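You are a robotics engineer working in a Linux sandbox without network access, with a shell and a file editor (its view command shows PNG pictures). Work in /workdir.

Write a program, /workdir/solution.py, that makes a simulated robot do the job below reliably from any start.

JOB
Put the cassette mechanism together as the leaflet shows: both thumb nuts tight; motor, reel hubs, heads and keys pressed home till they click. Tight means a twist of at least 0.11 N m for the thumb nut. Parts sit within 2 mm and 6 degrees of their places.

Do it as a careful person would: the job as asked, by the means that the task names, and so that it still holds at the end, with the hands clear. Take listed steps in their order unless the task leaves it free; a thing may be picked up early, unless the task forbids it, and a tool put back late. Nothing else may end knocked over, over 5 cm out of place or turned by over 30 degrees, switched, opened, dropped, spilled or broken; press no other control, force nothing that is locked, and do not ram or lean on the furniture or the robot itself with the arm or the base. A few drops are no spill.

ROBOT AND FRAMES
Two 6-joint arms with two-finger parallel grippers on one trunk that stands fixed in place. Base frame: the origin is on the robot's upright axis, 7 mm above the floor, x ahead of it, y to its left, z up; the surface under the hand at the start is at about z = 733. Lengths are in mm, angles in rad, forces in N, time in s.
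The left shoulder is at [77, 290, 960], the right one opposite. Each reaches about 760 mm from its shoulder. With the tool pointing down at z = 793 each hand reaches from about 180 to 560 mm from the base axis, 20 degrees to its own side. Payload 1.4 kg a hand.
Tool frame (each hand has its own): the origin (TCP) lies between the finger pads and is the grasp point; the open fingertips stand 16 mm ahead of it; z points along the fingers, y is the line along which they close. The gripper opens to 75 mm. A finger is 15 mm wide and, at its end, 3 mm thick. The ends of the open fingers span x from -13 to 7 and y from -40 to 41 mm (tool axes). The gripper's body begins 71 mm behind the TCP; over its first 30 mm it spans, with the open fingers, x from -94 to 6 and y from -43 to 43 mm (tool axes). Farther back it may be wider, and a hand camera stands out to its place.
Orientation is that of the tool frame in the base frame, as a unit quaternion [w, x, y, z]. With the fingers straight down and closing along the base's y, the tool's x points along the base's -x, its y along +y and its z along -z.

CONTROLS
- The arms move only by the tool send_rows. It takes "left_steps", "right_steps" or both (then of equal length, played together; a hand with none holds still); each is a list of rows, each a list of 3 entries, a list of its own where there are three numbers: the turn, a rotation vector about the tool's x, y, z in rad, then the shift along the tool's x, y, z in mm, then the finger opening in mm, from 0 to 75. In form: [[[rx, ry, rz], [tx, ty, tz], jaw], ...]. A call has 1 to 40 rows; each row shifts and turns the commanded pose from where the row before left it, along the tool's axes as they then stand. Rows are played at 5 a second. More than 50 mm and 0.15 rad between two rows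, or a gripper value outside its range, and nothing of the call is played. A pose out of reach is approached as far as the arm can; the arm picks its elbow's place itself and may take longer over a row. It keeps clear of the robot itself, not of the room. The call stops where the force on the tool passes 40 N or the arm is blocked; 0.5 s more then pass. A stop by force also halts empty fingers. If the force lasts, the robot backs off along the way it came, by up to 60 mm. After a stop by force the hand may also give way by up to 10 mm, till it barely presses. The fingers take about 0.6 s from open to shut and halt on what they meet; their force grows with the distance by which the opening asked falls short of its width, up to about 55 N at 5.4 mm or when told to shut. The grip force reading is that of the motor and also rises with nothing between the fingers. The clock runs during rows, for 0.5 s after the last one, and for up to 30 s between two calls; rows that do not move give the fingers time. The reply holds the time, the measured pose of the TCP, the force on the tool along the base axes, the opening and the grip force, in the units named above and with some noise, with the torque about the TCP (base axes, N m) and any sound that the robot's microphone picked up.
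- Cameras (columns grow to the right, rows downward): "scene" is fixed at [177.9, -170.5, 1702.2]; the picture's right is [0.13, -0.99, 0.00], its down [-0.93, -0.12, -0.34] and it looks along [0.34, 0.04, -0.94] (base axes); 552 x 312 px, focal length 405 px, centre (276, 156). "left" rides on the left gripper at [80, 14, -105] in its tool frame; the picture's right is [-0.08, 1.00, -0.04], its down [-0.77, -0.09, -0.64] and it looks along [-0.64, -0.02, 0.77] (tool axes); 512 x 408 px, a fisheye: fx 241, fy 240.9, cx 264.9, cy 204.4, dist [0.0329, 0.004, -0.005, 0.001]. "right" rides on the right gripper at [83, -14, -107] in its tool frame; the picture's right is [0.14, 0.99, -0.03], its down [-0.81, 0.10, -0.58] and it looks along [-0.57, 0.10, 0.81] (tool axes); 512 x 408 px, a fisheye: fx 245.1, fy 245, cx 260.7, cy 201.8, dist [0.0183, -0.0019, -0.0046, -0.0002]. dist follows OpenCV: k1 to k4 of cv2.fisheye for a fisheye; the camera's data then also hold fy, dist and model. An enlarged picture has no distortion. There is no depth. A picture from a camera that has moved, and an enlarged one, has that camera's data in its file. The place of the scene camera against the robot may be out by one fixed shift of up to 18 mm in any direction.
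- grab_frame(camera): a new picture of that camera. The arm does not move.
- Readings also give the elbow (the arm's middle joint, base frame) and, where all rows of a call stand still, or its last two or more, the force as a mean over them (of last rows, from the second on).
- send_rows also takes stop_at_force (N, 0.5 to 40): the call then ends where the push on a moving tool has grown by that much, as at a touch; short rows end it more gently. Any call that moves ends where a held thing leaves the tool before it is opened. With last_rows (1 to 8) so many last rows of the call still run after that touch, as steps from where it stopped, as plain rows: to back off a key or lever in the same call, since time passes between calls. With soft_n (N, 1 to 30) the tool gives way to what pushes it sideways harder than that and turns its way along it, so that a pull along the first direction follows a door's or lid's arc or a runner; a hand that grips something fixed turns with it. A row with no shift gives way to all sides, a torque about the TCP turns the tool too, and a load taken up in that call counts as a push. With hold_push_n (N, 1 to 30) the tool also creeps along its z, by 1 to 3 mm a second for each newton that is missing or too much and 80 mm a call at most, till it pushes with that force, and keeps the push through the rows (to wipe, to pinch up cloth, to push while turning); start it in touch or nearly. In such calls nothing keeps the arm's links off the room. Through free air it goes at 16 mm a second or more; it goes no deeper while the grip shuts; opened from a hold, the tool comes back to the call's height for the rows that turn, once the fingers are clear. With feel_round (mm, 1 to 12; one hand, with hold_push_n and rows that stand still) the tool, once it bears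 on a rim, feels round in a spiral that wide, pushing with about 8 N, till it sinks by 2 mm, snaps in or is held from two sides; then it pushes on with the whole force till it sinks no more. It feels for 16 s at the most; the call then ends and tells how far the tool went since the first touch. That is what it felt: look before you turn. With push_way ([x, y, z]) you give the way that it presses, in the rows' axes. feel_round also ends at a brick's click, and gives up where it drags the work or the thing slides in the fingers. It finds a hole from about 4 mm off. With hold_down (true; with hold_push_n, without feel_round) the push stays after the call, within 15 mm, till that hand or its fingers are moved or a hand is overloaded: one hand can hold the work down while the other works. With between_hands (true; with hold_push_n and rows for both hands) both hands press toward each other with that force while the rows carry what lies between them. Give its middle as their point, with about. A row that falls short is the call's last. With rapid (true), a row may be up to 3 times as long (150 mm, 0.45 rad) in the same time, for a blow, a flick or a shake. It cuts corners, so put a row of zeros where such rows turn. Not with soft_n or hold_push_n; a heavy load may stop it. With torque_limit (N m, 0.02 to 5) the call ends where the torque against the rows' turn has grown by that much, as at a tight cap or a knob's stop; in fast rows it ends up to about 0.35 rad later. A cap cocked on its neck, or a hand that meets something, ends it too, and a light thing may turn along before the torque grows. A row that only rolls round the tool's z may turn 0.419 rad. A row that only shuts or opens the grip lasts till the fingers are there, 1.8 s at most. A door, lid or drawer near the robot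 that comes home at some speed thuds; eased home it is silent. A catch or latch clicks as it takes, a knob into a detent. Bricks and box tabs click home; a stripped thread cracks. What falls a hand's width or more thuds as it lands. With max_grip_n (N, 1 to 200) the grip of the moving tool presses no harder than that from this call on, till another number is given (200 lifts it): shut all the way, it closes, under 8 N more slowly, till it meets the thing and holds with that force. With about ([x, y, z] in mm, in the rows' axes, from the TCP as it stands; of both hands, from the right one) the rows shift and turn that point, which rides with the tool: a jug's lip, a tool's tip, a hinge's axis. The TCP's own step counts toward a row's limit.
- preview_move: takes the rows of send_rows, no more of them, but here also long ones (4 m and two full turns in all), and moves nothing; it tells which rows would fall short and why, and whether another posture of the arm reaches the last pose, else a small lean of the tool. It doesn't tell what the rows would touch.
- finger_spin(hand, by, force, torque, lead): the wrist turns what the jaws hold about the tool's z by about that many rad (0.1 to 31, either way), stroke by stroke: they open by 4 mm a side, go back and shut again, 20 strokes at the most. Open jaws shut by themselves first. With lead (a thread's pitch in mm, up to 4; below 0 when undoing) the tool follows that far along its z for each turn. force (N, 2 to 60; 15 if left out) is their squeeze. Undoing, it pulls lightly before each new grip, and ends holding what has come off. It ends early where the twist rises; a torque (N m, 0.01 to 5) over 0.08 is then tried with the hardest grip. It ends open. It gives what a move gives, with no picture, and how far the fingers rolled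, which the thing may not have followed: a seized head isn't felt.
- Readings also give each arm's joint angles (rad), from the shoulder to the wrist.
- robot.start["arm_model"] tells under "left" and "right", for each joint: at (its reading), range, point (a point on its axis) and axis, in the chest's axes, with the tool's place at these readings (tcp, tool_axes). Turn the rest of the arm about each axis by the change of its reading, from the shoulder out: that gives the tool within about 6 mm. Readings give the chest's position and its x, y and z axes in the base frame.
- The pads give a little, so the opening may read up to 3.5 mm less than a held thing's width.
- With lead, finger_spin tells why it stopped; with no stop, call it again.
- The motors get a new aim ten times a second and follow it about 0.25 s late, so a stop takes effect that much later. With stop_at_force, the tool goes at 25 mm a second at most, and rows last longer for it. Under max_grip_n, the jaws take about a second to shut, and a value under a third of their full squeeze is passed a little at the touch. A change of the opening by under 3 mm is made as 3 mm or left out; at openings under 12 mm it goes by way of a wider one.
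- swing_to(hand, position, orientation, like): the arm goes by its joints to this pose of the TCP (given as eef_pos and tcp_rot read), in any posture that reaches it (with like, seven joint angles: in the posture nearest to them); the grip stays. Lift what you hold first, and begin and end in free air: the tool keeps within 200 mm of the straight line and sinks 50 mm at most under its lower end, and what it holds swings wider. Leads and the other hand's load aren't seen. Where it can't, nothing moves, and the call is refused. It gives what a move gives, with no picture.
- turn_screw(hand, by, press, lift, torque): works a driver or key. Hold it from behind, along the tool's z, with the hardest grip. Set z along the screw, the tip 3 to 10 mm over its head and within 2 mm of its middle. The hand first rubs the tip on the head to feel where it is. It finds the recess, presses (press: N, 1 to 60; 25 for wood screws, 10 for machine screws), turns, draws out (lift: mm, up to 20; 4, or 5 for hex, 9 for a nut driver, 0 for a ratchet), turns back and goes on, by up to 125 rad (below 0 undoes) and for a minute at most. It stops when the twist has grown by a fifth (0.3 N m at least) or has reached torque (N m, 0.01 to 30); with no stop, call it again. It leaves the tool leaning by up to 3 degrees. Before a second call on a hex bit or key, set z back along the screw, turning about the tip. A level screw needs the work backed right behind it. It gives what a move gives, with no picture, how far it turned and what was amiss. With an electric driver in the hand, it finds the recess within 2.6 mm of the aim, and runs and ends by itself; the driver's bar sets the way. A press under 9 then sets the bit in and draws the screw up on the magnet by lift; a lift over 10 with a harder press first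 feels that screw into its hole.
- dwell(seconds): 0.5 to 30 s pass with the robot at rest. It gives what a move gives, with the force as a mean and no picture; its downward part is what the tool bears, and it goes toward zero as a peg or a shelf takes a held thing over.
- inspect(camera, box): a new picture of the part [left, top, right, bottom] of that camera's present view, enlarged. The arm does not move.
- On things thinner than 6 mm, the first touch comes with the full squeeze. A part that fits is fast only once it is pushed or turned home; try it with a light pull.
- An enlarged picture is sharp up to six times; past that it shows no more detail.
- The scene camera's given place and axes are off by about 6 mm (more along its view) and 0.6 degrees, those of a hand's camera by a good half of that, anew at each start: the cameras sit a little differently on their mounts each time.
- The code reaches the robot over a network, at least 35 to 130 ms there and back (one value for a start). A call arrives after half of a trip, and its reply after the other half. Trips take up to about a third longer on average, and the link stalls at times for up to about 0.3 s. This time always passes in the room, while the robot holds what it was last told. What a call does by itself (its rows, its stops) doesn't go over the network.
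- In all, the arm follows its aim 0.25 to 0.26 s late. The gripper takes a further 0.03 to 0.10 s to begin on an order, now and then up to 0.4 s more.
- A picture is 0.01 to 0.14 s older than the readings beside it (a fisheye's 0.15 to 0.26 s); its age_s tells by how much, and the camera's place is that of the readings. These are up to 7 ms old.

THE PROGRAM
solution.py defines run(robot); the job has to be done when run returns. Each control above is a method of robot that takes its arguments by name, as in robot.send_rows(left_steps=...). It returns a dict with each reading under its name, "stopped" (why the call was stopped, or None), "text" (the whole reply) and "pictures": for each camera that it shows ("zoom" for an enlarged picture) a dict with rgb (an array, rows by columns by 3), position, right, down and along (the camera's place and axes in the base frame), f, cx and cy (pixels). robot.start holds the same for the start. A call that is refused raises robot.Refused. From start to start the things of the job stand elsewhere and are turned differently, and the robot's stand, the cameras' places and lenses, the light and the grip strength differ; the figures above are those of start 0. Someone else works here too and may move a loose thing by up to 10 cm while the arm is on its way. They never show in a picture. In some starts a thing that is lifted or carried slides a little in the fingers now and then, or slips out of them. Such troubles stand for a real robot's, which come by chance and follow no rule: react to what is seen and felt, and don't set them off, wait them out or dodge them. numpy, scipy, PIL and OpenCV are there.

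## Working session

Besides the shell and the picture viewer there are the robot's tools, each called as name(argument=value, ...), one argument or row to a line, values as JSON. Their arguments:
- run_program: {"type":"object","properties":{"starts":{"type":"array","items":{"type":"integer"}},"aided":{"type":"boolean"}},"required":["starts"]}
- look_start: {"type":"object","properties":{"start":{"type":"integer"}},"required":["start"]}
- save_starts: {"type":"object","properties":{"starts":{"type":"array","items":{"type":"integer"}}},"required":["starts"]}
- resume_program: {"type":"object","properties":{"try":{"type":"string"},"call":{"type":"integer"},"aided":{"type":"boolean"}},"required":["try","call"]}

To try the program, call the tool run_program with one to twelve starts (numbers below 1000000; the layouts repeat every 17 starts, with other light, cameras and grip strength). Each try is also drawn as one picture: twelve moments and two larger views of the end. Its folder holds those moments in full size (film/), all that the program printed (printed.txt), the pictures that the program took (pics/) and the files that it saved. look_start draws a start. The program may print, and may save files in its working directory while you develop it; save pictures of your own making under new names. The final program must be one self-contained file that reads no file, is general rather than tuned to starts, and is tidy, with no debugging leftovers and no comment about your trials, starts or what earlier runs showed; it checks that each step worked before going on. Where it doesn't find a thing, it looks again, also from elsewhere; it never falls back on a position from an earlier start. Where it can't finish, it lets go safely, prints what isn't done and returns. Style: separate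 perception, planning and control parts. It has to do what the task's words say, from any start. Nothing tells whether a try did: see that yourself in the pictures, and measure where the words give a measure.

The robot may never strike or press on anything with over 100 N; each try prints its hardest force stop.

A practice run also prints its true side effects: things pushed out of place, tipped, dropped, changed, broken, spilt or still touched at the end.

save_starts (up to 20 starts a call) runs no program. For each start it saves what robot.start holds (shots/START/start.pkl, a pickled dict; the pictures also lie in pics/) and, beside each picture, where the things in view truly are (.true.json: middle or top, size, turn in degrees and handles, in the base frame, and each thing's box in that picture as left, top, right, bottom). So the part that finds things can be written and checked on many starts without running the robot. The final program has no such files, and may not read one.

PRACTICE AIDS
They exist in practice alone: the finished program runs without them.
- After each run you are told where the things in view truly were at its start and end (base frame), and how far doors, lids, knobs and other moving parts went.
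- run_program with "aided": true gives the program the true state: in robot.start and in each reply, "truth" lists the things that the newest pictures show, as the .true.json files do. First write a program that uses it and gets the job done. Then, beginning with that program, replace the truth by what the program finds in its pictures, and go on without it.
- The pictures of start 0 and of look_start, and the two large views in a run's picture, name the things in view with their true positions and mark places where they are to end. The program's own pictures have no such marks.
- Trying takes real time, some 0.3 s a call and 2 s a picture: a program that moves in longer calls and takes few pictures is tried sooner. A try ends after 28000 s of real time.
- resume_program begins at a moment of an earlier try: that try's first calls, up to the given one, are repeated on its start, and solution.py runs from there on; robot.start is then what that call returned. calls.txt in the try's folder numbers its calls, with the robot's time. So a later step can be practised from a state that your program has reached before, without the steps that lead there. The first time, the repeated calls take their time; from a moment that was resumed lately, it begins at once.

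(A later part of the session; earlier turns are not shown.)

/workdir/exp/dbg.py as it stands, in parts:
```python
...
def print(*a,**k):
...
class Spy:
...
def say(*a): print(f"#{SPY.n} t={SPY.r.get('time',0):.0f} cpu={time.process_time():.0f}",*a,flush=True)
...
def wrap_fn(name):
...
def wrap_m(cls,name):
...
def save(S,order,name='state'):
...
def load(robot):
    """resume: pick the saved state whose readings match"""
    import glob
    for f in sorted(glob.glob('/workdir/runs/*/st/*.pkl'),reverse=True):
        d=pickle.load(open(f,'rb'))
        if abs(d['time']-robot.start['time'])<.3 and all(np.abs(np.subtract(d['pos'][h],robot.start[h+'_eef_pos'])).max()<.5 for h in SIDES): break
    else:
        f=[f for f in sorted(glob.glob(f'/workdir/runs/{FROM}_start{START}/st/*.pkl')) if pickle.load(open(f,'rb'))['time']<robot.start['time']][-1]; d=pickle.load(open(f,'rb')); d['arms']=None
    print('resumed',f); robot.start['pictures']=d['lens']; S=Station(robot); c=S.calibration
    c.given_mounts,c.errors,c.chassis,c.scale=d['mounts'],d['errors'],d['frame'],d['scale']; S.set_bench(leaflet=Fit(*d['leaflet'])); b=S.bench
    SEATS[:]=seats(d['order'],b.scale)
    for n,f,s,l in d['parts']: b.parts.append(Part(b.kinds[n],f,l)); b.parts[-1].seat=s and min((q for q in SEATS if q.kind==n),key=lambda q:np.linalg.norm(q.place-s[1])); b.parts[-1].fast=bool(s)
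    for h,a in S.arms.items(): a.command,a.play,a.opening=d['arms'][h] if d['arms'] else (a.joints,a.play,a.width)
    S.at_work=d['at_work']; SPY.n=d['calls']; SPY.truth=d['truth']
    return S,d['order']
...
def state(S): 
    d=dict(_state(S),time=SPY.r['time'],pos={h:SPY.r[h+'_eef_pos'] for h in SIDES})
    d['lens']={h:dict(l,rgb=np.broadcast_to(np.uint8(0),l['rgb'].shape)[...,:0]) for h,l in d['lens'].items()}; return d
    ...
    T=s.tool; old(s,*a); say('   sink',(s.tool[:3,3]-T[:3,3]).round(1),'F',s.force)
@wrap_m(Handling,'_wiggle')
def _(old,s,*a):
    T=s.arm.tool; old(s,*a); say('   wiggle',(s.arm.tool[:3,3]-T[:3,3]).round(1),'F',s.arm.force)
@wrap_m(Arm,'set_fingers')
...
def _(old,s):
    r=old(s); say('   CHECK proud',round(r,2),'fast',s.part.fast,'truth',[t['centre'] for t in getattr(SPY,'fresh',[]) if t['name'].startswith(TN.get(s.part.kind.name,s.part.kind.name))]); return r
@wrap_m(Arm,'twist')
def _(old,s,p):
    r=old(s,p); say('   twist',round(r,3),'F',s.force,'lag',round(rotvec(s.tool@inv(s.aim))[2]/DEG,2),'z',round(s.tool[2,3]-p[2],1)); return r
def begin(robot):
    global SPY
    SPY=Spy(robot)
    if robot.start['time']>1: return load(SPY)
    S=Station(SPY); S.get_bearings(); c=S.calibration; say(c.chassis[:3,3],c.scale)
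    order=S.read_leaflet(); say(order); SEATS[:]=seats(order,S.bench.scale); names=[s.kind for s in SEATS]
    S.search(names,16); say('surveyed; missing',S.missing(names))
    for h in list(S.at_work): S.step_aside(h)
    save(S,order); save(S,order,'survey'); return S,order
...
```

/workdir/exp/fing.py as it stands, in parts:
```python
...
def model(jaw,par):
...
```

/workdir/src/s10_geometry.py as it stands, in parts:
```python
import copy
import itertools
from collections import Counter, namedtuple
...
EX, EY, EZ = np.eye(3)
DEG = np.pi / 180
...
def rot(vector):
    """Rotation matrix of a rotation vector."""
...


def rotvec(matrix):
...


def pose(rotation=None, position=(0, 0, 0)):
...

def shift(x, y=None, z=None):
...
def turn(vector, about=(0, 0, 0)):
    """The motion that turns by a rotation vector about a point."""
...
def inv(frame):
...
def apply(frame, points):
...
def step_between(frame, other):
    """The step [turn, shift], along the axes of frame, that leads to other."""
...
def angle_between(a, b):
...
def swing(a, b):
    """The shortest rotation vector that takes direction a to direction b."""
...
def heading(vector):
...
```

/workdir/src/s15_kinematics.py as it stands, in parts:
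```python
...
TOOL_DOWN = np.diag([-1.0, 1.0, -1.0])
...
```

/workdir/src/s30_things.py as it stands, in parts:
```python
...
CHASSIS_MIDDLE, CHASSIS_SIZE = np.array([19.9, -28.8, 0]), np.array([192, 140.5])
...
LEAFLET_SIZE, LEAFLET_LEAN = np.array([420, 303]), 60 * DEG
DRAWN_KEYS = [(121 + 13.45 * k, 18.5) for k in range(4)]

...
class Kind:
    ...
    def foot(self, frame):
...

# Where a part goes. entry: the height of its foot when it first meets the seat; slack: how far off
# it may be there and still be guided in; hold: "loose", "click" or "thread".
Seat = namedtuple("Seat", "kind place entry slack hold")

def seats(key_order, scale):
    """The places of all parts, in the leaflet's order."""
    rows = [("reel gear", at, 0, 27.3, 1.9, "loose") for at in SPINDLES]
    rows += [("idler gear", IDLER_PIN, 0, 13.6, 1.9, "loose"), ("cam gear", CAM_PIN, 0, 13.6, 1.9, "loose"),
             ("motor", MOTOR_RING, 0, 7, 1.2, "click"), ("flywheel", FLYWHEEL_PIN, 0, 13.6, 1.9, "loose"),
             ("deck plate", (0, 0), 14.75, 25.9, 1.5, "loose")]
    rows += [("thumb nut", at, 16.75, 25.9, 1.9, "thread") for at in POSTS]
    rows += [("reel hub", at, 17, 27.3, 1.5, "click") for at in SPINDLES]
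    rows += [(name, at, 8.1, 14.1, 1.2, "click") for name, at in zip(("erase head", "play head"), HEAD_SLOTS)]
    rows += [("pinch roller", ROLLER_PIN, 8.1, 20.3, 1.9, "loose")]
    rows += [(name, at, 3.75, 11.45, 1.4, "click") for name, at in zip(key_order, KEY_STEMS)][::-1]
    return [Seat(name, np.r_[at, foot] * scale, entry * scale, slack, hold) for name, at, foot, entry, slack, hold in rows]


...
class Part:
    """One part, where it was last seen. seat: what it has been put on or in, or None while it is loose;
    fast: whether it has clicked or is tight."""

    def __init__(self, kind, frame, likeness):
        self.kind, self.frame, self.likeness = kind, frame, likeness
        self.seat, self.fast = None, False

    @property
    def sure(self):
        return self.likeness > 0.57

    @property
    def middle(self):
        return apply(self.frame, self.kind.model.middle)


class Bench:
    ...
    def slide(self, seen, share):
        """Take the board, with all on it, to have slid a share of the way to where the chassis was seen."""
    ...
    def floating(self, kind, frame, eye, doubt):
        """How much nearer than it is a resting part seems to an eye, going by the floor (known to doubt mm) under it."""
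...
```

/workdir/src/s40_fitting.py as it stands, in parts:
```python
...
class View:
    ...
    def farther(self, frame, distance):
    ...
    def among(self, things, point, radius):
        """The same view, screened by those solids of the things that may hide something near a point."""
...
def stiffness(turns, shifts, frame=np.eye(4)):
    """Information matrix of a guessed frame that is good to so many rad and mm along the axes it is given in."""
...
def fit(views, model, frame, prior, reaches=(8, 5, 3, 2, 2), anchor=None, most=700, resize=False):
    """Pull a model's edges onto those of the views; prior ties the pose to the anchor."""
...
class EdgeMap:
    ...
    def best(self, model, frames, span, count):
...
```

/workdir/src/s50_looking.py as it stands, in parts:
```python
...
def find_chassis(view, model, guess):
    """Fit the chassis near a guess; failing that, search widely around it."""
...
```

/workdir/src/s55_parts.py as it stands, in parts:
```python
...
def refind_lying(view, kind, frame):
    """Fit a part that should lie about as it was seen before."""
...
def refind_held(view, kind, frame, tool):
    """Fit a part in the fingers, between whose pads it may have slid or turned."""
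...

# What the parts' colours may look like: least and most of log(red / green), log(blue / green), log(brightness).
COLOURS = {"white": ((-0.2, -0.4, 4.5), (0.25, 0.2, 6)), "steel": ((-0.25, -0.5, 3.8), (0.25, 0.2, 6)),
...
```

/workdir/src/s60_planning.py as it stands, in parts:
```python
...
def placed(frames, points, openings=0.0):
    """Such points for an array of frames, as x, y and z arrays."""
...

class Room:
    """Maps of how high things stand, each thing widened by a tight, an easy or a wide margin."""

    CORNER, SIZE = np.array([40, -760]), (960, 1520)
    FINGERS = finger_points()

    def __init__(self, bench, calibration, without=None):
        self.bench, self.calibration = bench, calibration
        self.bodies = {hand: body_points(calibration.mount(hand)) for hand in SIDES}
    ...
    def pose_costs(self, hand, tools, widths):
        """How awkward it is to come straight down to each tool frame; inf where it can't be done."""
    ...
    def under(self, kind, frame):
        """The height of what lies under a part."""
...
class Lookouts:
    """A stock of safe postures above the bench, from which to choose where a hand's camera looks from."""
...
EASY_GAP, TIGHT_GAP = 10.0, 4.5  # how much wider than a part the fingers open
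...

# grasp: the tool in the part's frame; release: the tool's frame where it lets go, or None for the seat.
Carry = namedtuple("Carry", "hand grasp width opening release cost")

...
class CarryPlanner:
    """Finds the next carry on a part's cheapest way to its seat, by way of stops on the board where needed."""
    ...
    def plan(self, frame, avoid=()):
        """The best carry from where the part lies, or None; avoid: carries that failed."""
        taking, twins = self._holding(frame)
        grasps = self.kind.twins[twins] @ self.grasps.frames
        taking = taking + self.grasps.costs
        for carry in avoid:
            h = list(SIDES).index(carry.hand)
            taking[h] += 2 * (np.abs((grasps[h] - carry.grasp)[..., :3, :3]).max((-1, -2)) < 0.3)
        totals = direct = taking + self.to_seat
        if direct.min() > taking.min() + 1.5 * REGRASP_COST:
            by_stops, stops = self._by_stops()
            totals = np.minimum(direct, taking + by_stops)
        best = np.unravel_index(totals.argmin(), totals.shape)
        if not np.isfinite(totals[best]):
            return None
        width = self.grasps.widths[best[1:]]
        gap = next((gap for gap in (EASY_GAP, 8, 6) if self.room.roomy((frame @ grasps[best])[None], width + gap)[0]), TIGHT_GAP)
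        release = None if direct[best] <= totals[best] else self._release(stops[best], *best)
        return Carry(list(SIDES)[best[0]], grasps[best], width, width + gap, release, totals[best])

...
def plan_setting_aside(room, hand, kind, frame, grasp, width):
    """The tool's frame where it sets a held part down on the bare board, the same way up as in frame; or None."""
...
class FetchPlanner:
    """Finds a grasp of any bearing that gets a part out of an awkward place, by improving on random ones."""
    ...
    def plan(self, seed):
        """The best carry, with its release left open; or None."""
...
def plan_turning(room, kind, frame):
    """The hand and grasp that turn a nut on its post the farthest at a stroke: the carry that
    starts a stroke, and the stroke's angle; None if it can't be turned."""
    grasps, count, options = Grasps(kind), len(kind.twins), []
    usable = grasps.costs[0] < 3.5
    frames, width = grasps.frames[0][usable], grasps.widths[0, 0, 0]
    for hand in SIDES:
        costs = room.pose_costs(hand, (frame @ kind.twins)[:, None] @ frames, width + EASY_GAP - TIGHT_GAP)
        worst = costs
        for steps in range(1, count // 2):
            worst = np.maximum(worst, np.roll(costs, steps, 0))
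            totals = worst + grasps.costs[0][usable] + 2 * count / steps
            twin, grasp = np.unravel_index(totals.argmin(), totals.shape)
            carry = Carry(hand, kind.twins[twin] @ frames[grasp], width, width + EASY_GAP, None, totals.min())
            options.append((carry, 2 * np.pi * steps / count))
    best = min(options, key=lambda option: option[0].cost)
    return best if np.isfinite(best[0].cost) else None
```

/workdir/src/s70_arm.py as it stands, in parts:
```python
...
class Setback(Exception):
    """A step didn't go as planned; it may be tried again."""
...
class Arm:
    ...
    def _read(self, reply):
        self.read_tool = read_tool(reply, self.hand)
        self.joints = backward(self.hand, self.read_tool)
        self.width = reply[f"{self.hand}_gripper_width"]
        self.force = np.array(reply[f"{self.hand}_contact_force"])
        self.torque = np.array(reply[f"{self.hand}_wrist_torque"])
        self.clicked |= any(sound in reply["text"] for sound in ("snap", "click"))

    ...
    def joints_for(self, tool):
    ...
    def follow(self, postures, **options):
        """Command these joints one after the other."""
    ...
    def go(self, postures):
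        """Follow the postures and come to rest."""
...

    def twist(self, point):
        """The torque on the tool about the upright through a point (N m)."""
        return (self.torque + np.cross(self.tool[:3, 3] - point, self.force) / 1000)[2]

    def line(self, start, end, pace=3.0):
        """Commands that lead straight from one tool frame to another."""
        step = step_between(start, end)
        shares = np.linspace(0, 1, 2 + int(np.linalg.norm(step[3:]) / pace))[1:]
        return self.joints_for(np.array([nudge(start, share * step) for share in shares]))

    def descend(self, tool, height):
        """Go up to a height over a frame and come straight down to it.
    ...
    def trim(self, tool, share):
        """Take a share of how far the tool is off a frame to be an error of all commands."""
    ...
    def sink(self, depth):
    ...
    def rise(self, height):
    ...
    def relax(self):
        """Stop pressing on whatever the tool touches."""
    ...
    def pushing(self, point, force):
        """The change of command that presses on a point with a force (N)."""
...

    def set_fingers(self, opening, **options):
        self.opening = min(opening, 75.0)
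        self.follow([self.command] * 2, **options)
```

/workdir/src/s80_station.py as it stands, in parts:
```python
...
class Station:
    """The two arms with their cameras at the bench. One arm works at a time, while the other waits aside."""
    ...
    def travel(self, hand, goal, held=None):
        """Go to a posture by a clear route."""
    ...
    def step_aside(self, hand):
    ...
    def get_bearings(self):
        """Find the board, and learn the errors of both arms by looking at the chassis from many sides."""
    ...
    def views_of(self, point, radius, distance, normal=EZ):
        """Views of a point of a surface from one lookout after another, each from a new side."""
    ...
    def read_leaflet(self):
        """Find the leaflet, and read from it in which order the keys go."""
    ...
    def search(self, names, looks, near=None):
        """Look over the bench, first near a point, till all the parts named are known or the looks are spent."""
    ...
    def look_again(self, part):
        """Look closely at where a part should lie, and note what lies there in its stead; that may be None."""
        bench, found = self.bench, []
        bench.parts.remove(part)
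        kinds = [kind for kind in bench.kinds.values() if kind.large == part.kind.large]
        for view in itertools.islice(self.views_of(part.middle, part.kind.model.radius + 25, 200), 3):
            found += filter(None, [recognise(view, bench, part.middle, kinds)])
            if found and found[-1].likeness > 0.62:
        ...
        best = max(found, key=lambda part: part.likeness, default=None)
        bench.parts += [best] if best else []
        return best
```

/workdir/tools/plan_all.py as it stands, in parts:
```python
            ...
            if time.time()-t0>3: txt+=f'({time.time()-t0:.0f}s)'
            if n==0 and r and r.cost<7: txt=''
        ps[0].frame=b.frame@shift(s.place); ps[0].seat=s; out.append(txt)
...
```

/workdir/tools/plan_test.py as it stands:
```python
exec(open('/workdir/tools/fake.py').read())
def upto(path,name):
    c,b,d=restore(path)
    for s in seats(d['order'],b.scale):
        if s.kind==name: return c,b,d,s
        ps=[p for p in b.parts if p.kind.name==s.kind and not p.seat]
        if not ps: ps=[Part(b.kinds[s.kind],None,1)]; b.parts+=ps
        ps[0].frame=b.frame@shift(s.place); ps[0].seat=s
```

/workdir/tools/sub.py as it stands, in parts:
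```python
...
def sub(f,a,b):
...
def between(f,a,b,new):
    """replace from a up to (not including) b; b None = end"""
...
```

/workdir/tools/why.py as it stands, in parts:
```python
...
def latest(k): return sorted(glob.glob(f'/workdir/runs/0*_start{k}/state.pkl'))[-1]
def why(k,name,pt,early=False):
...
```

```bash
cd /workdir && cp -r src /tmp/src_bak_0035 && cat > /tmp/ed.py <<'EOF'
exec(open('/workdir/tools/sub.py').read())
EOF
cat tools/sub.py tools/mk.sh; cat > src/s85_handling.py <<'EOF'
# =====================================================================================
# CONTROL: handling a part
# =====================================================================================


class Handling:
    """One hand's work on one part: taking it, and setting it down, putting it in its seat or making it fast."""

    # Where to aim after taps that missed a seat: toward the camera and across, in parts of the seat's slack.
    AIMS = 0.8 * np.array([(0, 0), (0, 0), (1, 0), (-1, 0), (0, 1), (0, -1), (0, 0), (2, 0), (-2, 0)])
    NUT_TORQUE = 0.19  # N m; well over the twist that is asked for, as the reading is coarse

    def __init__(self, station, part, carry):
        self.station, self.bench, self.part, self.carry = station, station.bench, part, carry
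        self.arm, self.camera = station.arms[carry.hand], station.cameras[carry.hand]
        self.grasp, self.taken_at = carry.grasp, None
        self.chassis = self.bench.frame  # as this hand's camera last saw it

    # ---- looking

    def _close_view(self):
        part, radius = self.part, self.part.kind.model.radius + 9
        things = [(model, shift(0, 0, -2.5) @ frame) for model, frame in self.bench.things(part, sure=True)]
        return self.camera.view(part.middle, radius).among(things, part.middle, radius)

    def _see_lying(self):
        part, view = self.part, self._close_view()
        seen = refind_lying(view, part.kind, view.farther(part.frame, -part.nearness))
        if seen.support < 0.5:
            raise Setback(f"the {part.kind.name} isn't where it was")
        if not part.seat:
            part.nearness = Part.nearness + self.bench.floating(part.kind, view.farther(seen.frame, Part.nearness), view.eye, 0.8)
        part.frame = view.farther(seen.frame, part.nearness)
        return view

    def _see_held(self):
        part, tool = self.part, self.arm.tool
        if not -4 < self.arm.width - self.carry.width < 2.5:
            raise Setback(f"the {part.kind.name} isn't in the fingers as it should be")
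        part.frame = tool @ inv(self.grasp)
        view = self._close_view()
        seen = refind_held(view, part.kind, view.farther(part.frame, -part.nearness), tool)
        if seen.support < 0.45:
            raise Setback(f"the {part.kind.name} can't be made out in the fingers")
        part.frame = view.farther(seen.frame, part.nearness)
        self.grasp = inv(part.frame) @ tool
        return view

    def _see_seat(self, close, place):
        """Where the part of a close view is, in the frame of its place on the chassis."""
        part = self.part
        views = [close, self.camera.view(apply(self.camera.frame, 100 * Lookouts.BEST_SIGHT) + 0.4 * (part.middle - close.eye), 100)]
        fitted = [(other.kind.plain, self.chassis @ inv(self.bench.frame) @ other.frame, 1.0)
                  for other in self.bench.parts if other.seat and other is not part]
        for view in views:
            view.screens = view.screens[:2] + fitted + [(part.kind.plain, part.frame, 1.0)]
        prior = stiffness(0.01, 3)
        rough = fit(views[1:], self.bench.chassis, self.chassis, prior, (14, 10, 7, 5, 3))
        seen = fit(views, self.bench.chassis, rough.frame, prior, (5, 3, 2, 2), self.chassis)
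        if seen.support < 0.45:
            raise Setback("the chassis can't be made out")
        self.chassis = seen.frame
        return inv(self.chassis @ place) @ part.frame

    def _reckon(self, place):
        """Where the held part is, in the frame of its place, going by the arm's readings."""
        return inv(self.chassis @ place) @ self.arm.tool @ inv(self.grasp)

    def _aside(self, off):
        """How far the part's holes or pegs are beside what they go with."""
        span = 55 if self.part.kind.large else 0 if self.part.kind.round else 4
        ends = np.array([span * EX, -span * EX])
        return np.linalg.norm((apply(off, ends) - ends)[:, :2], axis=1).max()

    # ---- taking and letting go

    def _come_down(self, tool, held=None):
        arm = self.arm
        self.station.travel(arm.hand, arm.joints_for(shift(0, 0, 18) @ tool), held)
        arm.descend(tool, 15)
        arm.trim(tool, 0.8)

    def _headroom(self):
        """How far over the grasp the fingers are clear of the part."""
        part = self.part
        return apply(part.frame, part.kind.plain.corners)[:, 2].max() + 10 - fingertip_height(part.frame @ self.grasp)

    def _miss(self):
        """How far the tool is off the grasp, along its axes."""
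        return step_between(self.part.frame @ self.grasp, self.arm.tool)[3:]

    def hover(self):
        """Go over the part and look at it; tell how far it is from where it was thought to be."""
        self.arm.opening = self.carry.opening
        tool = self.part.frame @ self.grasp
        self._come_down(shift(0, 0, self._headroom()) @ tool)
        self._see_lying()
        return np.linalg.norm((self.part.frame @ self.grasp - tool)[:3, 3])

    def straddle(self):
        """Bring the open fingers down round the part."""
        arm, part = self.arm, self.part
        for attempt in range(8):
            leeway = np.array([1, 1.8, 1]) * (1 + 0.15 * attempt)
            arm.descend(part.frame @ self.grasp, self._headroom())
            arm.trim(part.frame @ self.grasp, 0.5)
            if np.linalg.norm(self._miss() / leeway) < 1.5:
                self._see_lying()
                if np.linalg.norm(self._miss() / leeway) < 1:
                    return
        raise Setback(f"the fingers didn't get round the {part.kind.name}")

    def grip(self):
        arm = self.arm
        arm.set_fingers(0)
        self.taken_at, arm.clicked = arm.tool, False
        self.grasp = inv(self.part.frame) @ arm.tool @ shift(-self._miss() * EY)

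    def lift(self):
        self.arm.rise(self._headroom())
        self._see_held()

    def set_down(self, tool):
        """Lower the part to the surface under a frame of the tool, and let it go there."""
        arm, part = self.arm, self.part
        floor = self.station.room(part).under(part.kind, tool @ inv(self.grasp))

        def height(tool):
            return min(part.kind.foot(tool @ inv(self.grasp)), fingertip_height(tool, arm.width)) - floor

        self._come_down(shift(0, 0, 6 - height(tool)) @ tool, part)
        arm.sink(height(arm.tool) + 4)
        self.let_go()

    def set_aside(self):
        """Set the part down on the bare board, the same way up as it lay; if there is no room, where it lay."""
        part = self.part
        part.frame = self.arm.tool @ inv(self.grasp)
        tool = plan_setting_aside(self.station.room(part), self.arm.hand, part.kind, self.taken_at @ inv(self.grasp),
                                  self.grasp, self.carry.width)
        self.set_down(self.taken_at if tool is None else tool)

    def let_go(self):
        """Open the fingers and rise; a part that isn't in its seat is taken to come to rest on what lies below."""
        arm, part = self.arm, self.part
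        arm.relax()
        part.frame = arm.tool @ inv(self.grasp)
        if part.seat:
            part.frame = self.chassis @ self._nearest_place()
        else:
            down = max(part.kind.rests, key=lambda down: -part.frame[2, :3] @ down)
            frame = turn(swing(part.frame[:3, :3] @ down, -EZ), part.middle) @ part.frame
            part.frame = shift(0, 0, self.station.room(part).under(part.kind, frame) - part.kind.foot(frame)) @ frame
            part.doubt()
        arm.set_fingers(max(self.carry.width, arm.width + 2) + TIGHT_GAP)
        arm.rise(30)

    def break_off(self):
        """Get the hand free after a setback."""
        arm = self.arm
        if not arm.opening:
            arm.relax()
            if self.part.seat or arm.width < 1.5:
                return self.let_go()
        arm.rise(30)
        if not arm.opening:
            self.set_aside()

    # ---- seating

    def _best_place(self, seat):
        """The part's frame on the chassis, turned the way that suits the hand."""
        places = shift(seat.place) @ self.part.kind.twins
        room = self.station.room(self.part)
        costs = np.min([room.pose_costs(self.arm.hand, shift(0, 0, proud) @ self.bench.frame @ places @ self.grasp,
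                                        self.carry.width) + 2 * proud for proud in range(5)], 0)
        if not np.isfinite(costs.min()):
            raise Setback(f"the {self.part.kind.name} can't be fitted as it is held")
        return places[costs.argmin()]

    def _nearest_place(self):
        """The part's frame on the chassis, turned most nearly as the part is."""
        part = self.part
        return min(shift(part.seat.place) @ part.kind.twins, key=lambda twin: np.abs(self.chassis @ twin - part.frame)[:3, :3].max())

    def insert(self, seat):
        """Put the held part in its seat, press it home if it clicks, and let it go."""
        height = self._enter(seat, self._best_place(seat))
        self.part.seat = seat
        if seat.hold == "click":
            self.press(26)
        else:
            self.arm.rise(-2 * self.arm.TRAIL - height - 2 * (seat.hold == "loose"))
        self.let_go()

    def _enter(self, seat, place):
        """Tap the part on its seat till it slips in; tell how far it then has to go."""
        arm, taps = self.arm, 0
        self._come_down(self.chassis @ shift(0, 0, seat.depth + 7) @ place @ self.grasp, self.part)
        self._see_seat(self._see_held(), place)
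        sight = rot(heading(apply(inv(self.chassis), self.camera.frame[:3, 3]) - seat.place) * EZ)
        for attempt in range(36):
            aimed = shift(sight[:, :2] @ self.AIMS[taps] * seat.slack) @ place
            tool = self.chassis @ shift(0, 0, seat.depth + 1.2) @ aimed @ self.grasp
            arm.descend(tool, 10)
            arm.trim(tool, 0.5)
            leeway = seat.slack * (0.55 + 0.02 * attempt)
            if self._aside(self._reckon(aimed)) > leeway:
                continue
            if (taps or seat.slack < 1.3) and self._aside(self._see_seat(self._see_held(), aimed)) > 1.2 * leeway:
                continue
            height = self._tap(seat, place)
            if height is not None:
                return height
            taps += 1
            if taps == len(self.AIMS):
                break
        raise Setback(f"the {self.part.kind.name} didn't find its seat")

    def _tap(self, seat, place):
        """Bear down on the seat; tell how far the part has yet to go, or None if it didn't slip in."""
        arm, clicks, unloaded = self.arm, seat.hold == "click", self.chassis
        arm.sink(7)
        if self._reckon(place)[2, 3] > seat.depth - 4:
            self.wiggle(2 if self.part.kind.large else 5, 0.2)
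        for may_press in (clicks, False):
            if arm.clicked:
                return 0.0
            off, self.chassis = self._see_seat(self._see_held(), place), unloaded
            if self._aside(off) < 2.5 and off[2, 3] < seat.depth - (1.5 if clicks else 3.5):
                return off[2, 3]
            if not may_press or self._aside(off) > 1.6 * seat.slack:
                return None
            self.wiggle(10, 0.35)
            self.press(18)

    def wiggle(self, force, slant):
        """Press down and a little to all sides in turn, so that the part slides down its lead-in."""
        arm = self.arm
        point, rest = (arm.tool @ inv(self.grasp))[:3, 3], arm.joints
        round_about = [(slant * np.cos(angle), slant * np.sin(angle), -1) for angle in np.arange(6) * np.pi / 3]
        arm.go([rest + arm.pushing(point, force * np.array(way)) for way in [-0.7 * EZ, -EZ, *round_about, -EZ, -0.4 * EZ]])

    def press(self, most):
        """Press the held part down, harder and harder, till it clicks or the most force (N) is reached."""
        arm, force = self.arm, 2
        point, rest = (arm.tool @ inv(self.grasp))[:3, 3], arm.joints
        while not arm.clicked and force < most and np.linalg.norm(arm.force) < 33:
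            force += 4
            arm.follow([rest + arm.pushing(point, share * force * -EZ) for share in (0.9, 1)])
        self.part.fast |= arm.clicked
        arm.follow([rest + arm.pushing(point, force / 2 * -EZ), arm.joints])

    def tighten(self, stroke):
        """Turn the straddled nut stroke by stroke, till it has stood against the torque twice running."""
        arm, part = self.arm, self.part
        axis, start, stands = part.frame[:3, 3], part.frame @ self.grasp, 0
        lowest = start[2, 3] - np.clip((apply(inv(self.chassis), axis) - part.seat.place)[2] - 1, 0, 4)

        def arc(first, last, pace, push=0.0):
            angles = np.linspace(first, last, 2 + int(abs(last - first) / pace))[1:]
            return arm.joints_for(np.array([shift(0, 0, -push) @ turn(-angle * EZ, axis) @ start for angle in angles]))

        for count in range(int(10 * 2 * np.pi / stroke)):
            arm.set_fingers(0)
            postures = arc(0, 1.1, 0.07) if stands else arc(0, stroke, 0.14, arm.TRAIL + 2 if count < 3 else 1.5)
            stands = stands + 1 if arm.turn_against(postures[:int(stroke / 0.07)], self.NUT_TORQUE) else 0
            turned = -rotvec(arm.tool @ inv(start))[2]
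            arm.relax()
            arm.set_fingers(self.carry.opening)
            part.fast = stands == 2
            if part.fast:
                break
            start[2, 3] = max(start[2, 3] - NUT_PITCH * turned / (2 * np.pi), lowest)
            arm.go(arc(turned, 0, 0.14))
            arm.trim(start, 0.3)
            for _ in range(4):
                if np.linalg.norm(step_between(start, arm.tool)[3:] / (2, 3, 2)) < 1:
                    break
                arm.descend(start, 5)
                arm.trim(start, 0.5)
        arm.rise(30)

    def check(self):
        """Look whether the part, now let go, is in its seat; tell how far it stands proud."""
        part, place = self.part, self._nearest_place()
        view = self._see_lying()
        off = self._see_seat(view, place)
        self.bench.slide(self.chassis, 0.3)
        if self._aside(off) > 3 or angle_between(off[:3, 2], EZ) > 10 * DEG:
            raise Setback(f"the {part.kind.name} doesn't seem to be in its seat")
        part.frame = self.bench.frame @ place
        sight = apply(inv(self.chassis @ place), view.eye)
        return off[2, 3] - sight[2] * (off[:2, 3] @ sight[:2]) / (sight[:2] @ sight[:2] + 0.1 * sight[2] ** 2)


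EOF
```

```text
import glob
def sub(f,a,b):
    f=glob.glob(f'/workdir/src/s{f}*')[0] if isinstance(f,int) else f
    s=open(f).read(); assert s.count(a)==1,(f,a,s.count(a)); open(f,'w').write(s.replace(a,b))
def between(f,a,b,new):
    """replace from a up to (not including) b; b None = end"""
    f=glob.glob(f'/workdir/src/s{f}*')[0] if isinstance(f,int) else f
    s=open(f).read(); assert s.count(a)==1,(f,a,s.count(a)); i=s.index(a); j=s.index(b,i+1) if b else len(s); open(f,'w').write(s[:i]+new+s[j:])
#!/bin/bash
cd /workdir; cat src/s*.py "$@" > solution.py; python3 -m py_compile solution.py; date
```

```bash
cd /workdir && cat > /tmp/ed.py <<'EOF'
exec(open('/workdir/tools/sub.py').read())
# things
sub(30,'''# Where a part goes. entry: the height of its foot when it first meets the seat; slack: how far off
# it may be there and still be guided in; hold: "loose", "click" or "thread".
Seat = namedtuple("Seat", "kind place entry slack hold")''','''# Where a part goes. depth: how far it has to go from where it first meets the seat; slack: how far off
# it may be there and still be guided in; hold: "loose", "click" or "thread".
Seat = namedtuple("Seat", "kind place depth slack hold")''')
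sub(30,"entry * scale, slack, hold) for name","(entry - foot) * scale, slack, hold)\n            for name")
sub(30,"DRAWN_KEYS = [","NUT_PITCH = 0.8\nDRAWN_KEYS = [")
sub(30,'''    fast: whether it has clicked or is tight."""

''','''    fast: whether it has clicked or is tight."""

    nearness = 0.7  # how much nearer than it is the part seems in close views

''')
sub(30,'''    @property
    def sure(self):''','''    def doubt(self):
        self.likeness = 0.5

    @property
    def sure(self):''')
# perception
sub(55,'''# What the parts' colours may look like''','''def aside(kind, off):
    """How far the holes or pegs of a part, whose frame is so far off its place, are beside what they go with."""
    span = 55 if kind.large else 0 if kind.round else 4
    ends = np.array([span * EX, -span * EX])
    return np.linalg.norm((apply(off, ends) - ends)[:, :2], axis=1).max()


def standing(view, kind, frame, place, leeway):
    """How far a part seen in a frame stands proud of its place; None if it is aside by over the leeway, or askew."""
    off, sight = inv(place) @ frame, apply(inv(place), view.eye)
    if aside(kind, off) > leeway or angle_between(off[:3, 2], EZ) > 10 * DEG:
        return None
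    return off[2, 3] - sight[2] * (off[:2, 3] @ sight[:2]) / (sight[:2] @ sight[:2] + 0.1 * sight[2] ** 2)


# What the parts' colours may look like''')
# planning
sub(60,'''class Room:''','''def fingertip_height(tool, opening):
    return float(placed(tool[None], Room.FINGERS, opening)[2].min())


class Room:''')
sub(60,'''where it lets go, or None for the seat.
''','''where it lets go, or None for the seat;
# cost: how awkward the part is to take like this.
''')
sub(60,"width + gap, release, totals[best])","width + gap, release, taking[best])")
# arm
between(70,"    def twist(self, point):","    def line(self",'''    def turn_against(self, postures, torque):
        """Follow the postures till the twist on the tool has grown by that much (N m); tell whether it has."""
        try:
            self.follow([*postures, postures[-1]], torque_limit=torque)
        except Setback as stop:
            if "torque grew" not in str(stop):
                raise
            return True
        return False

''')
sub(70,'''        self.torque = np.array(reply[f"{self.hand}_wrist_torque"])\n''','')
sub(70,'''    def set_fingers(self, opening, **options):
        self.opening = min(opening, 75.0)
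        self.follow([self.command] * 2, **options)''','''    def set_fingers(self, opening):
        self.opening = min(opening, 75.0)
        self.follow([self.command] * 2)''')
# handling
between(85,"    def _aside(self, off):","    # ---- taking and letting go","")
s=open('src/s85_handling.py').read().replace("self._aside(","aside(self.part.kind, "); open('src/s85_handling.py','w').write(s)
sub(85,"fingertip_height(part.frame @ self.grasp)","fingertip_height(part.frame @ self.grasp, self.carry.opening)")
sub(85,'''        arm.set_fingers(0)
        self.taken_at, arm.clicked = arm.tool, False
''','''        self.taken_at, arm.clicked = arm.tool, False
        arm.set_fingers(0)
''')
sub(85,'''            part.frame = self.chassis @ self._nearest_place()
''','''            place = self._nearest_place()
            part.frame = self.chassis @ shift(0, 0, max(self._reckon(place)[2, 3], 0)) @ place
''')
between(85,"    def break_off(self):","    # ---- seating",'''    def break_off(self, on_the_spot):
        """Get the hand free after a setback; a loose part that it holds is set aside, or down on the spot."""
        arm = self.arm
        if arm.opening:
            arm.rise(30)
        elif self.part.seat or arm.width < 1.5:
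            self.let_go()
        elif on_the_spot:
            self.set_down(arm.tool)
        else:
            arm.relax()
            arm.rise(30)
            self.set_aside()

''')
between(85,"    def check(self):",None,'''    def check(self):
        """Look how far the part, now let go, stands proud of its place; None if it isn't seen in its seat."""
        part, place, proud = self.part, self._nearest_place(), None
        with contextlib.suppress(Setback):
            view = self._see_lying()
            self._see_seat(view, place)
            self.bench.slide(self.chassis, 0.3)
            proud = standing(view, part.kind, part.frame, self.chassis @ place, 3)
        part.frame = self.bench.frame @ place
        return proud


''')
sub(85,'''            postures = arc(0, 1.1, 0.07) if stands else arc(0, stroke, 0.14, arm.TRAIL + 2 if count < 3 else 1.5)
            stands = stands + 1 if arm.turn_against(postures[:int(stroke / 0.07)], self.NUT_TORQUE) else 0''','''            postures = arc(0, min(stroke, 1), 0.07) if stands else arc(0, stroke, 0.14, arm.TRAIL + 2 if count < 3 else 1.5)
            stands = stands + 1 if arm.turn_against(postures, self.NUT_TORQUE) else 0''')
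sub(10,"import copy\n","import contextlib\nimport copy\n")
# station
between(80,"        bench.parts += [best] if best else []",None,'''        bench.parts += [best] if best else []
        return best

    def check(self, part):
        """Look from a few sides how far a part stands proud of its place; if it isn't seen there, it counts as loose."""
        bench, radius = self.bench, part.kind.model.radius + 20
        self.refind_chassis()
        place = pose(part.frame[:3, :3], apply(bench.frame, part.seat.place))
        for view in itertools.islice(self.views_of(part.middle, radius, 200), 4):
            seen = refind_lying(view.among(bench.things(part, sure=True), part.middle, radius), part.kind, place)
            proud = standing(view, part.kind, seen.frame, place, 4)
            if seen.support > 0.5 and proud is not None:
                return proud
        part.seat, part.fast = None, False
        part.doubt()
        raise Setback(f"the {part.kind.name} isn't in its seat")

    def refind_chassis(self):
        """Look whether the board has slid."""
        bench = self.bench
        middle = apply(bench.frame, CHASSIS_MIDDLE)
        for view in itertools.islice(self.views_of(middle, 135, 260), 3):
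            view.screens += [(part.kind.plain, part.frame, 1.0) for part in bench.parts if part.seat]
            seen = find_chassis(view, bench.chassis, bench.frame)
            if seen.support > 0.55 and seen.count > 100:
                return bench.slide(seen.frame, 1)

    def withdraw(self):
        """Take both hands clear of the work."""
        for hand in sorted(self.at_work):
            with contextlib.suppress(Setback):
                self.step_aside(hand)


''')
open('src/s90_job.py','w').write('''# =====================================================================================
# THE JOB
# =====================================================================================


class Step:
    """The work of getting a part into one seat and making it fast there."""

    AWKWARD = 8  # a part that costs more to take is first fetched to a better place

    def __init__(self, station, seat):
        self.station, self.bench, self.seat = station, station.bench, seat
        self.handling, self.failed = None, []
        self.fetched, self.fastenings = False, 0

    @property
    def seated(self):
        return next((part for part in self.bench.parts if part.seat is self.seat), None)

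    def complete(self):
        """Work on till the part is seen to be home, trying again after setbacks."""
        for _ in range(20):
            self.handling = None
            try:
                if self.seated:
                    self._fasten(self.seated)
                else:
                    self._carry(self._locate())
                if self.seated and self._is_home(self.seated):
                    return
            except Setback as setback:
                print(f"{self.seat.kind}: {setback}; trying again")
                if self.handling:
                    self._recover(self.handling)
        raise Setback(f"the {self.seat.kind} couldn't be fitted")

    def _locate(self):
        """A loose part for the seat that is known for sure."""
        station, name, near = self.station, self.seat.kind, None
        for _ in range(8):
            known = [part for part in self.bench.parts if part.kind.name == name]
            part = max((part for part in known if not part.seat), key=lambda part: part.likeness, default=None)
            if part is None:
                station.search([name] * (len(known) + 1), 8, near)
            elif part.likeness > 0.7:
                return part
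            else:
                near, part = part.middle, station.look_again(part)
                if part and part.kind.name == name and part.sure:
                    return part
        raise Setback(f"no {name} was found")

    def _plan(self, part):
        """How to take the part next."""
        station, seat = self.station, self.seat
        room, proud = station.room(part), 2 * ("head" in seat.kind and not part.seat)
        carry = CarryPlanner(room, part.kind, self.bench.frame @ shift(seat.place + proud * EZ)).plan(part.frame, self.failed)
        if not part.seat and (carry is None or not self.fetched and carry.cost + len(self.failed) > self.AWKWARD):
            fetch = FetchPlanner(station.room(), part).plan(len(self.failed))
            release = fetch and plan_setting_aside(room, fetch.hand, part.kind, part.frame, fetch.grasp, fetch.width)
            if release is not None:
                return fetch._replace(release=release)
        if carry is None:
            part.doubt()
            raise Setback(f"the {seat.kind} can't be reached")
        return carry

    def _carry(self, part):
        """Take a loose part to its seat, or to a stop on its way."""
        carry = self._plan(part)
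        handling = self.handling = Handling(self.station, part, carry)
        if handling.hover() > 5:
            return
        handling.straddle()
        handling.grip()
        handling.lift()
        if carry.release is None:
            handling.insert(self.seat)
        else:
            handling.set_down(carry.release)
            self.fetched = True

    def _fasten(self, part):
        """Take hold of the part in its seat, and turn it tight or press it home."""
        hold = self.seat.hold
        carry, stroke = plan_turning(self.station.room(part), part.kind, part.frame) if hold == "thread" else (self._plan(part), 0)
        if carry is None:
            raise Setback(f"the {part.kind.name} can't be turned")
        handling = self.handling = Handling(self.station, part, carry)
        handling.hover()
        handling.straddle()
        if hold == "thread":
            handling.tighten(stroke)
        else:
            handling.grip()
            handling.wiggle(6, 0.2)
            if hold == "click":
                handling.press(34)
            handling.let_go()
        self.fastenings += 1

    def _is_home(self, part):
        """Whether the part is seen to be all the way down, and has clicked or is tight where it should."""
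        proud, self.handling = self.handling.check(), None
        if proud is None:
            proud = self.station.check(part)
        if part.fast:
            return proud < 2.5 + self.fastenings
        if self.seat.hold == "loose":
            return proud < 1.6 + 0.3 * self.fastenings
        return self.seat.hold == "click" and self.fastenings > 1 and proud < 1.2

    def _recover(self, handling):
        """Get the hand free after a setback, and see how things stand."""
        self.failed.append(handling.carry)
        for attempt in range(5):
            with contextlib.suppress(Setback):
                handling.break_off(on_the_spot=attempt > 2)
                break
        with contextlib.suppress(Setback):
            if self.seated:
                self.station.check(self.seated)
            elif len(self.failed) % 2 == 0:
                self.station.refind_chassis()


def run(robot):
    station, left = Station(robot), None
    try:
        station.get_bearings()
        left = seats(station.read_leaflet(), station.bench.scale)
        station.search([seat.kind for seat in left], 16)
        while left:
            Step(station, left[0]).complete()
            print(f"{left.pop(0).kind}: fitted")
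    except (Setback, robot.Refused) as trouble:
        print(f"Stopped: {trouble}. Not done: {', '.join(seat.kind for seat in left) if left else 'all parts'}.")
    station.withdraw()
''')
sub(60,"None if it can't be turned.","the carry is None if it can't be turned.")
sub(60,"    return best if np.isfinite(best[0].cost) else None","    return best if np.isfinite(best[0].cost) else (None, 0)")
# debug
D='exp/dbg.py'
sub(D,"@wrap_m(Handling,'_wiggle')","@wrap_m(Handling,'wiggle')")
sub(D,"say('   wiggle',","say('   wiggle',a[0],")
between(D,"@wrap_m(Arm,'twist')","def begin(robot)",'''@wrap_m(Arm,'turn_against')
def _(old,s,*a):
    T=s.tool; r=old(s,*a); say('   turn',r,round(-rotvec(s.tool@inv(T))[2]/DEG),'F',s.force,'Mz',SPY.r[s.hand+'_wrist_torque'][2],'z',round(s.tool[2,3],1)); return r
@wrap_m(FetchPlanner,'plan')
def _(old,s,*a):
    r=old(s,*a); say('FETCH',r and (r.hand,round(r.width,1),round(r.cost,1),Rotation.from_matrix((s.part.frame@r.grasp)[:3,:3]@TOOL_DOWN).as_euler('ZXY',True).round())); return r
@wrap_m(Station,'check')
def _(old,s,p):
    r=old(s,p); say('   FARCHECK',r); return r
@wrap_m(Handling,'lift')
def _(old,s):
    say('   nearness',round(s.part.nearness,1),'grip',SPY.r[s.arm.hand+'_finger_force']); old(s)
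@wrap_m(Step,'complete')
def _(old,s):
    k=[q is s.seat for q in SEATS].index(True)
    if not glob.glob('st/*'): save(s.station,ORDER); save(s.station,ORDER,'survey')
    say('=====',k,s.seat.kind); old(s); save(s.station,ORDER,f'seat{k}')
@wrap_m(Step,'_plan')
def _(old,s,p):
    save(s.station,ORDER,'plan'); return old(s,p)
ORDER=[]
@wrap_fn('seats')
def _(old,order,scale):
    ORDER[:]=order; SEATS[:]=old(order,scale); say('order',order,scale); return list(SEATS)
''')
sub(D,"say('   CHECK proud',round(r,2)","say('   CHECK proud',r and round(r,2)")
sub(D,"    SEATS[:]=seats(d['order'],b.scale)","    seats(d['order'],b.scale)")
sub(D,"b.parts[-1].fast=bool(s)","b.parts[-1].fast=d['fast'][len(b.parts)-1] if 'fast' in d else bool(s)")
sub(D,"time=SPY.r['time'],pos","fast=[p.fast for p in S.bench.parts],time=SPY.r['time'],pos")
open('exp/e16.py','w').write('''_run=run
def run(robot):
    global SPY
    try:
        if robot.start['time']<1:
            SPY=Spy(robot); _run(SPY)
        else:
            S,order=begin(robot)
            try:
                for s in SEATS:
                    if not any(p.seat is s and (p.fast or s.hold=='loose') for p in S.bench.parts): Step(S,s).complete()
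            except Setback as e: print('Stopped',e)
            S.withdraw()
    except Exception: say(traceback.format_exc())
    say('END'); _print(*[l.strip()[:150] for l in open('log.txt') if 'trying again' in l or 'Stopped' in l or 'Error' in l or 'END' in l][-8:],sep='\\n')
''')
EOF
python3 /tmp/ed.py && tools/mk.sh && sed -i 's/if n==0 and r and r.cost<7/if n==0 and r and r.cost<4.5/' tools/plan_all.py && (time python3 tools/plan_all.py 17 1 19 20 4 5 23 7 8 > /tmp/pa1.txt & python3 tools/plan_all.py 26 27 28 12 30 31 32 33 > /tmp/pa2.txt; wait; cat /tmp/pa1.txt /tmp/pa2.txt)
```

```text
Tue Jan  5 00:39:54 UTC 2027
17 flywhf:r5@22  | deckp:l1@8 r2@30  | reelh:NONE[ 661. -119.  737.] | eraseh:r2@16 r5@-38 (9s) | playh:? [11s 166MB]
1 flywhf:l5@22  | deckp:r1@15 r1@8  | eraseh:r1@1 r5@-38 (10s) | playh:l3@-15 l3@-37 (13s) [25s 184MB]
19 eraseh:r1@1 r5@-37 (11s) | playh:r3@-22 r3@-37 (15s) | recork:l2@34 l1@-0 (13s) [40s 189MB]
20 eraseh:r2@-21 r5@-38 (10s) | playh:r5@-30 l3@-37 (12s) | pinchr:r3@-24 r7@53 (11s) | windk:r1@0 r1@0 (7s) [43s 189MB]
4 eraseh:r1@0 r4@-38 (9s) | playh:r4@23 l2@-15 r3@-37 (25s) [36s 189MB]
5 eraseh:r2@8 r4@-38 (12s) | playh:r4@46 r3@-37 (15s) | playk:l1@1 l1@-0 (8s) [37s 189MB]
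23 flywhf:l5@13  | eraseh:r12@38 r5@-38 (10s) | playh:r5@45 l5@-37 (12s) [24s 189MB]
7 flywhf:l5@5  | deckp:r2@15 r1@8  | eraseh:r1@0 r5@-37 (8s) | playh:r4@45 r3@-37 (10s) [20s 189MB]
8 flywhf:NONE[612.  -2. 755.] | eraseh:r1@0 r4@-38 (8s) | playh:r3@45 r3@-37 (11s) [20s 189MB]
26 eraseh:r5@-37  | playh:r3@-22 r3@-37 (15s) | recork:? [17s 176MB]
27 eraseh:r1@3 r4@-38 (10s) | playh:r4@45 l3@-37 (14s) | windk:r1@8 l1@-0 (7s) [33s 187MB]
28 eraseh:r2@-16 r5@-37 (8s) | playh:r3@-22 r3@-37 (13s) [23s 187MB]
12 eraseh:r6@-38  | playh:r3@-22 l3@-37 (12s) [14s 187MB]
30 flywhf:l5@30  | eraseh:r1@8 r5@-38 (8s) | playh:r3@-22 r3@-37 (12s) | playk:r1@-0 r1@0 (7s) [29s 187MB]
31 eraseh:r1@-1 r4@-38 (10s) | playh:r3@-23 r3@-37 (14s) [26s 187MB]
32 deckp:l1@0 r1@15  | reelh:r7@14 l12@-24 r2@0 (11s) | eraseh:r1@1 r5@-37 (13s) | playh:r7@38 r3@-37 (14s) [40s 187MB]
33 flywhf:r5@30  | reelh:r7@52  | eraseh:r6@46 r5@-22 l4@-37 (21s) | playh:r3@45 l2@-37 (13s) | pinchr:NONE[694.  44. 736.] | playk:NONE[748. -78. 746.] | recork:r3@46 l1@7 (12s) [47s 187MB]
real	4m19.586s
user	4m16.381s
sys	0m0.211s
```

```bash
cd /workdir
cat > /tmp/t2.py <<'EOF'
__name__='x'; exec(open('/workdir/tools/why.py').read())
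why(8,'flywheel',(612,-2,755))
c,b,d,s=upto(latest(8),'flywheel'); print(latest(8),b.board_top)
for p in b.parts:
    if np.linalg.norm(p.middle-(612,-2,755))<90: print(p.kind.name,p.middle,p.frame[2,:3],p.likeness,p.seat is not None)
print(d['truth']['flywheel'])
EOF
python3 /tmp/t2.py; cat >> exp/dbg.py <<'EOF'
MAXFAIL=7; NF=[0]
@wrap_m(Step,'_recover')
def _(old,s,h):
    NF[0]+=1
    if NF[0]>MAXFAIL or len(s.failed)>=5: raise RuntimeError('too many setbacks')
    old(s,h)
EOF
tools/mk.sh exp/dbg.py exp/e16.py
```

```text
8 flywheel  left reach 463 +fing 0 +body 175 all 0 best [49.5 44.2 29.8  0.3] tilt 38 cost 5.8
8 flywheel  right reach 548 +fing 2 +body 152 all 0 best [44.4 38.1 24.6  0.2] tilt 38 cost 5.8
/workdir/runs/019_start8/state.pkl 748.3722741661655
flywheel [611.69  -2.19 755.04] [ 0. -0.  1.] 0.7296431593430069 False
[{'name': 'flywheel', 'centre': [611.0, -2.0, 755.0], 'size': [54.0, 54.0, 13.0], 'yaw': -129.0, 'tilt': 0, 'foot_top_z': [748.0, 761.0]}]
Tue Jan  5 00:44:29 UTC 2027
```

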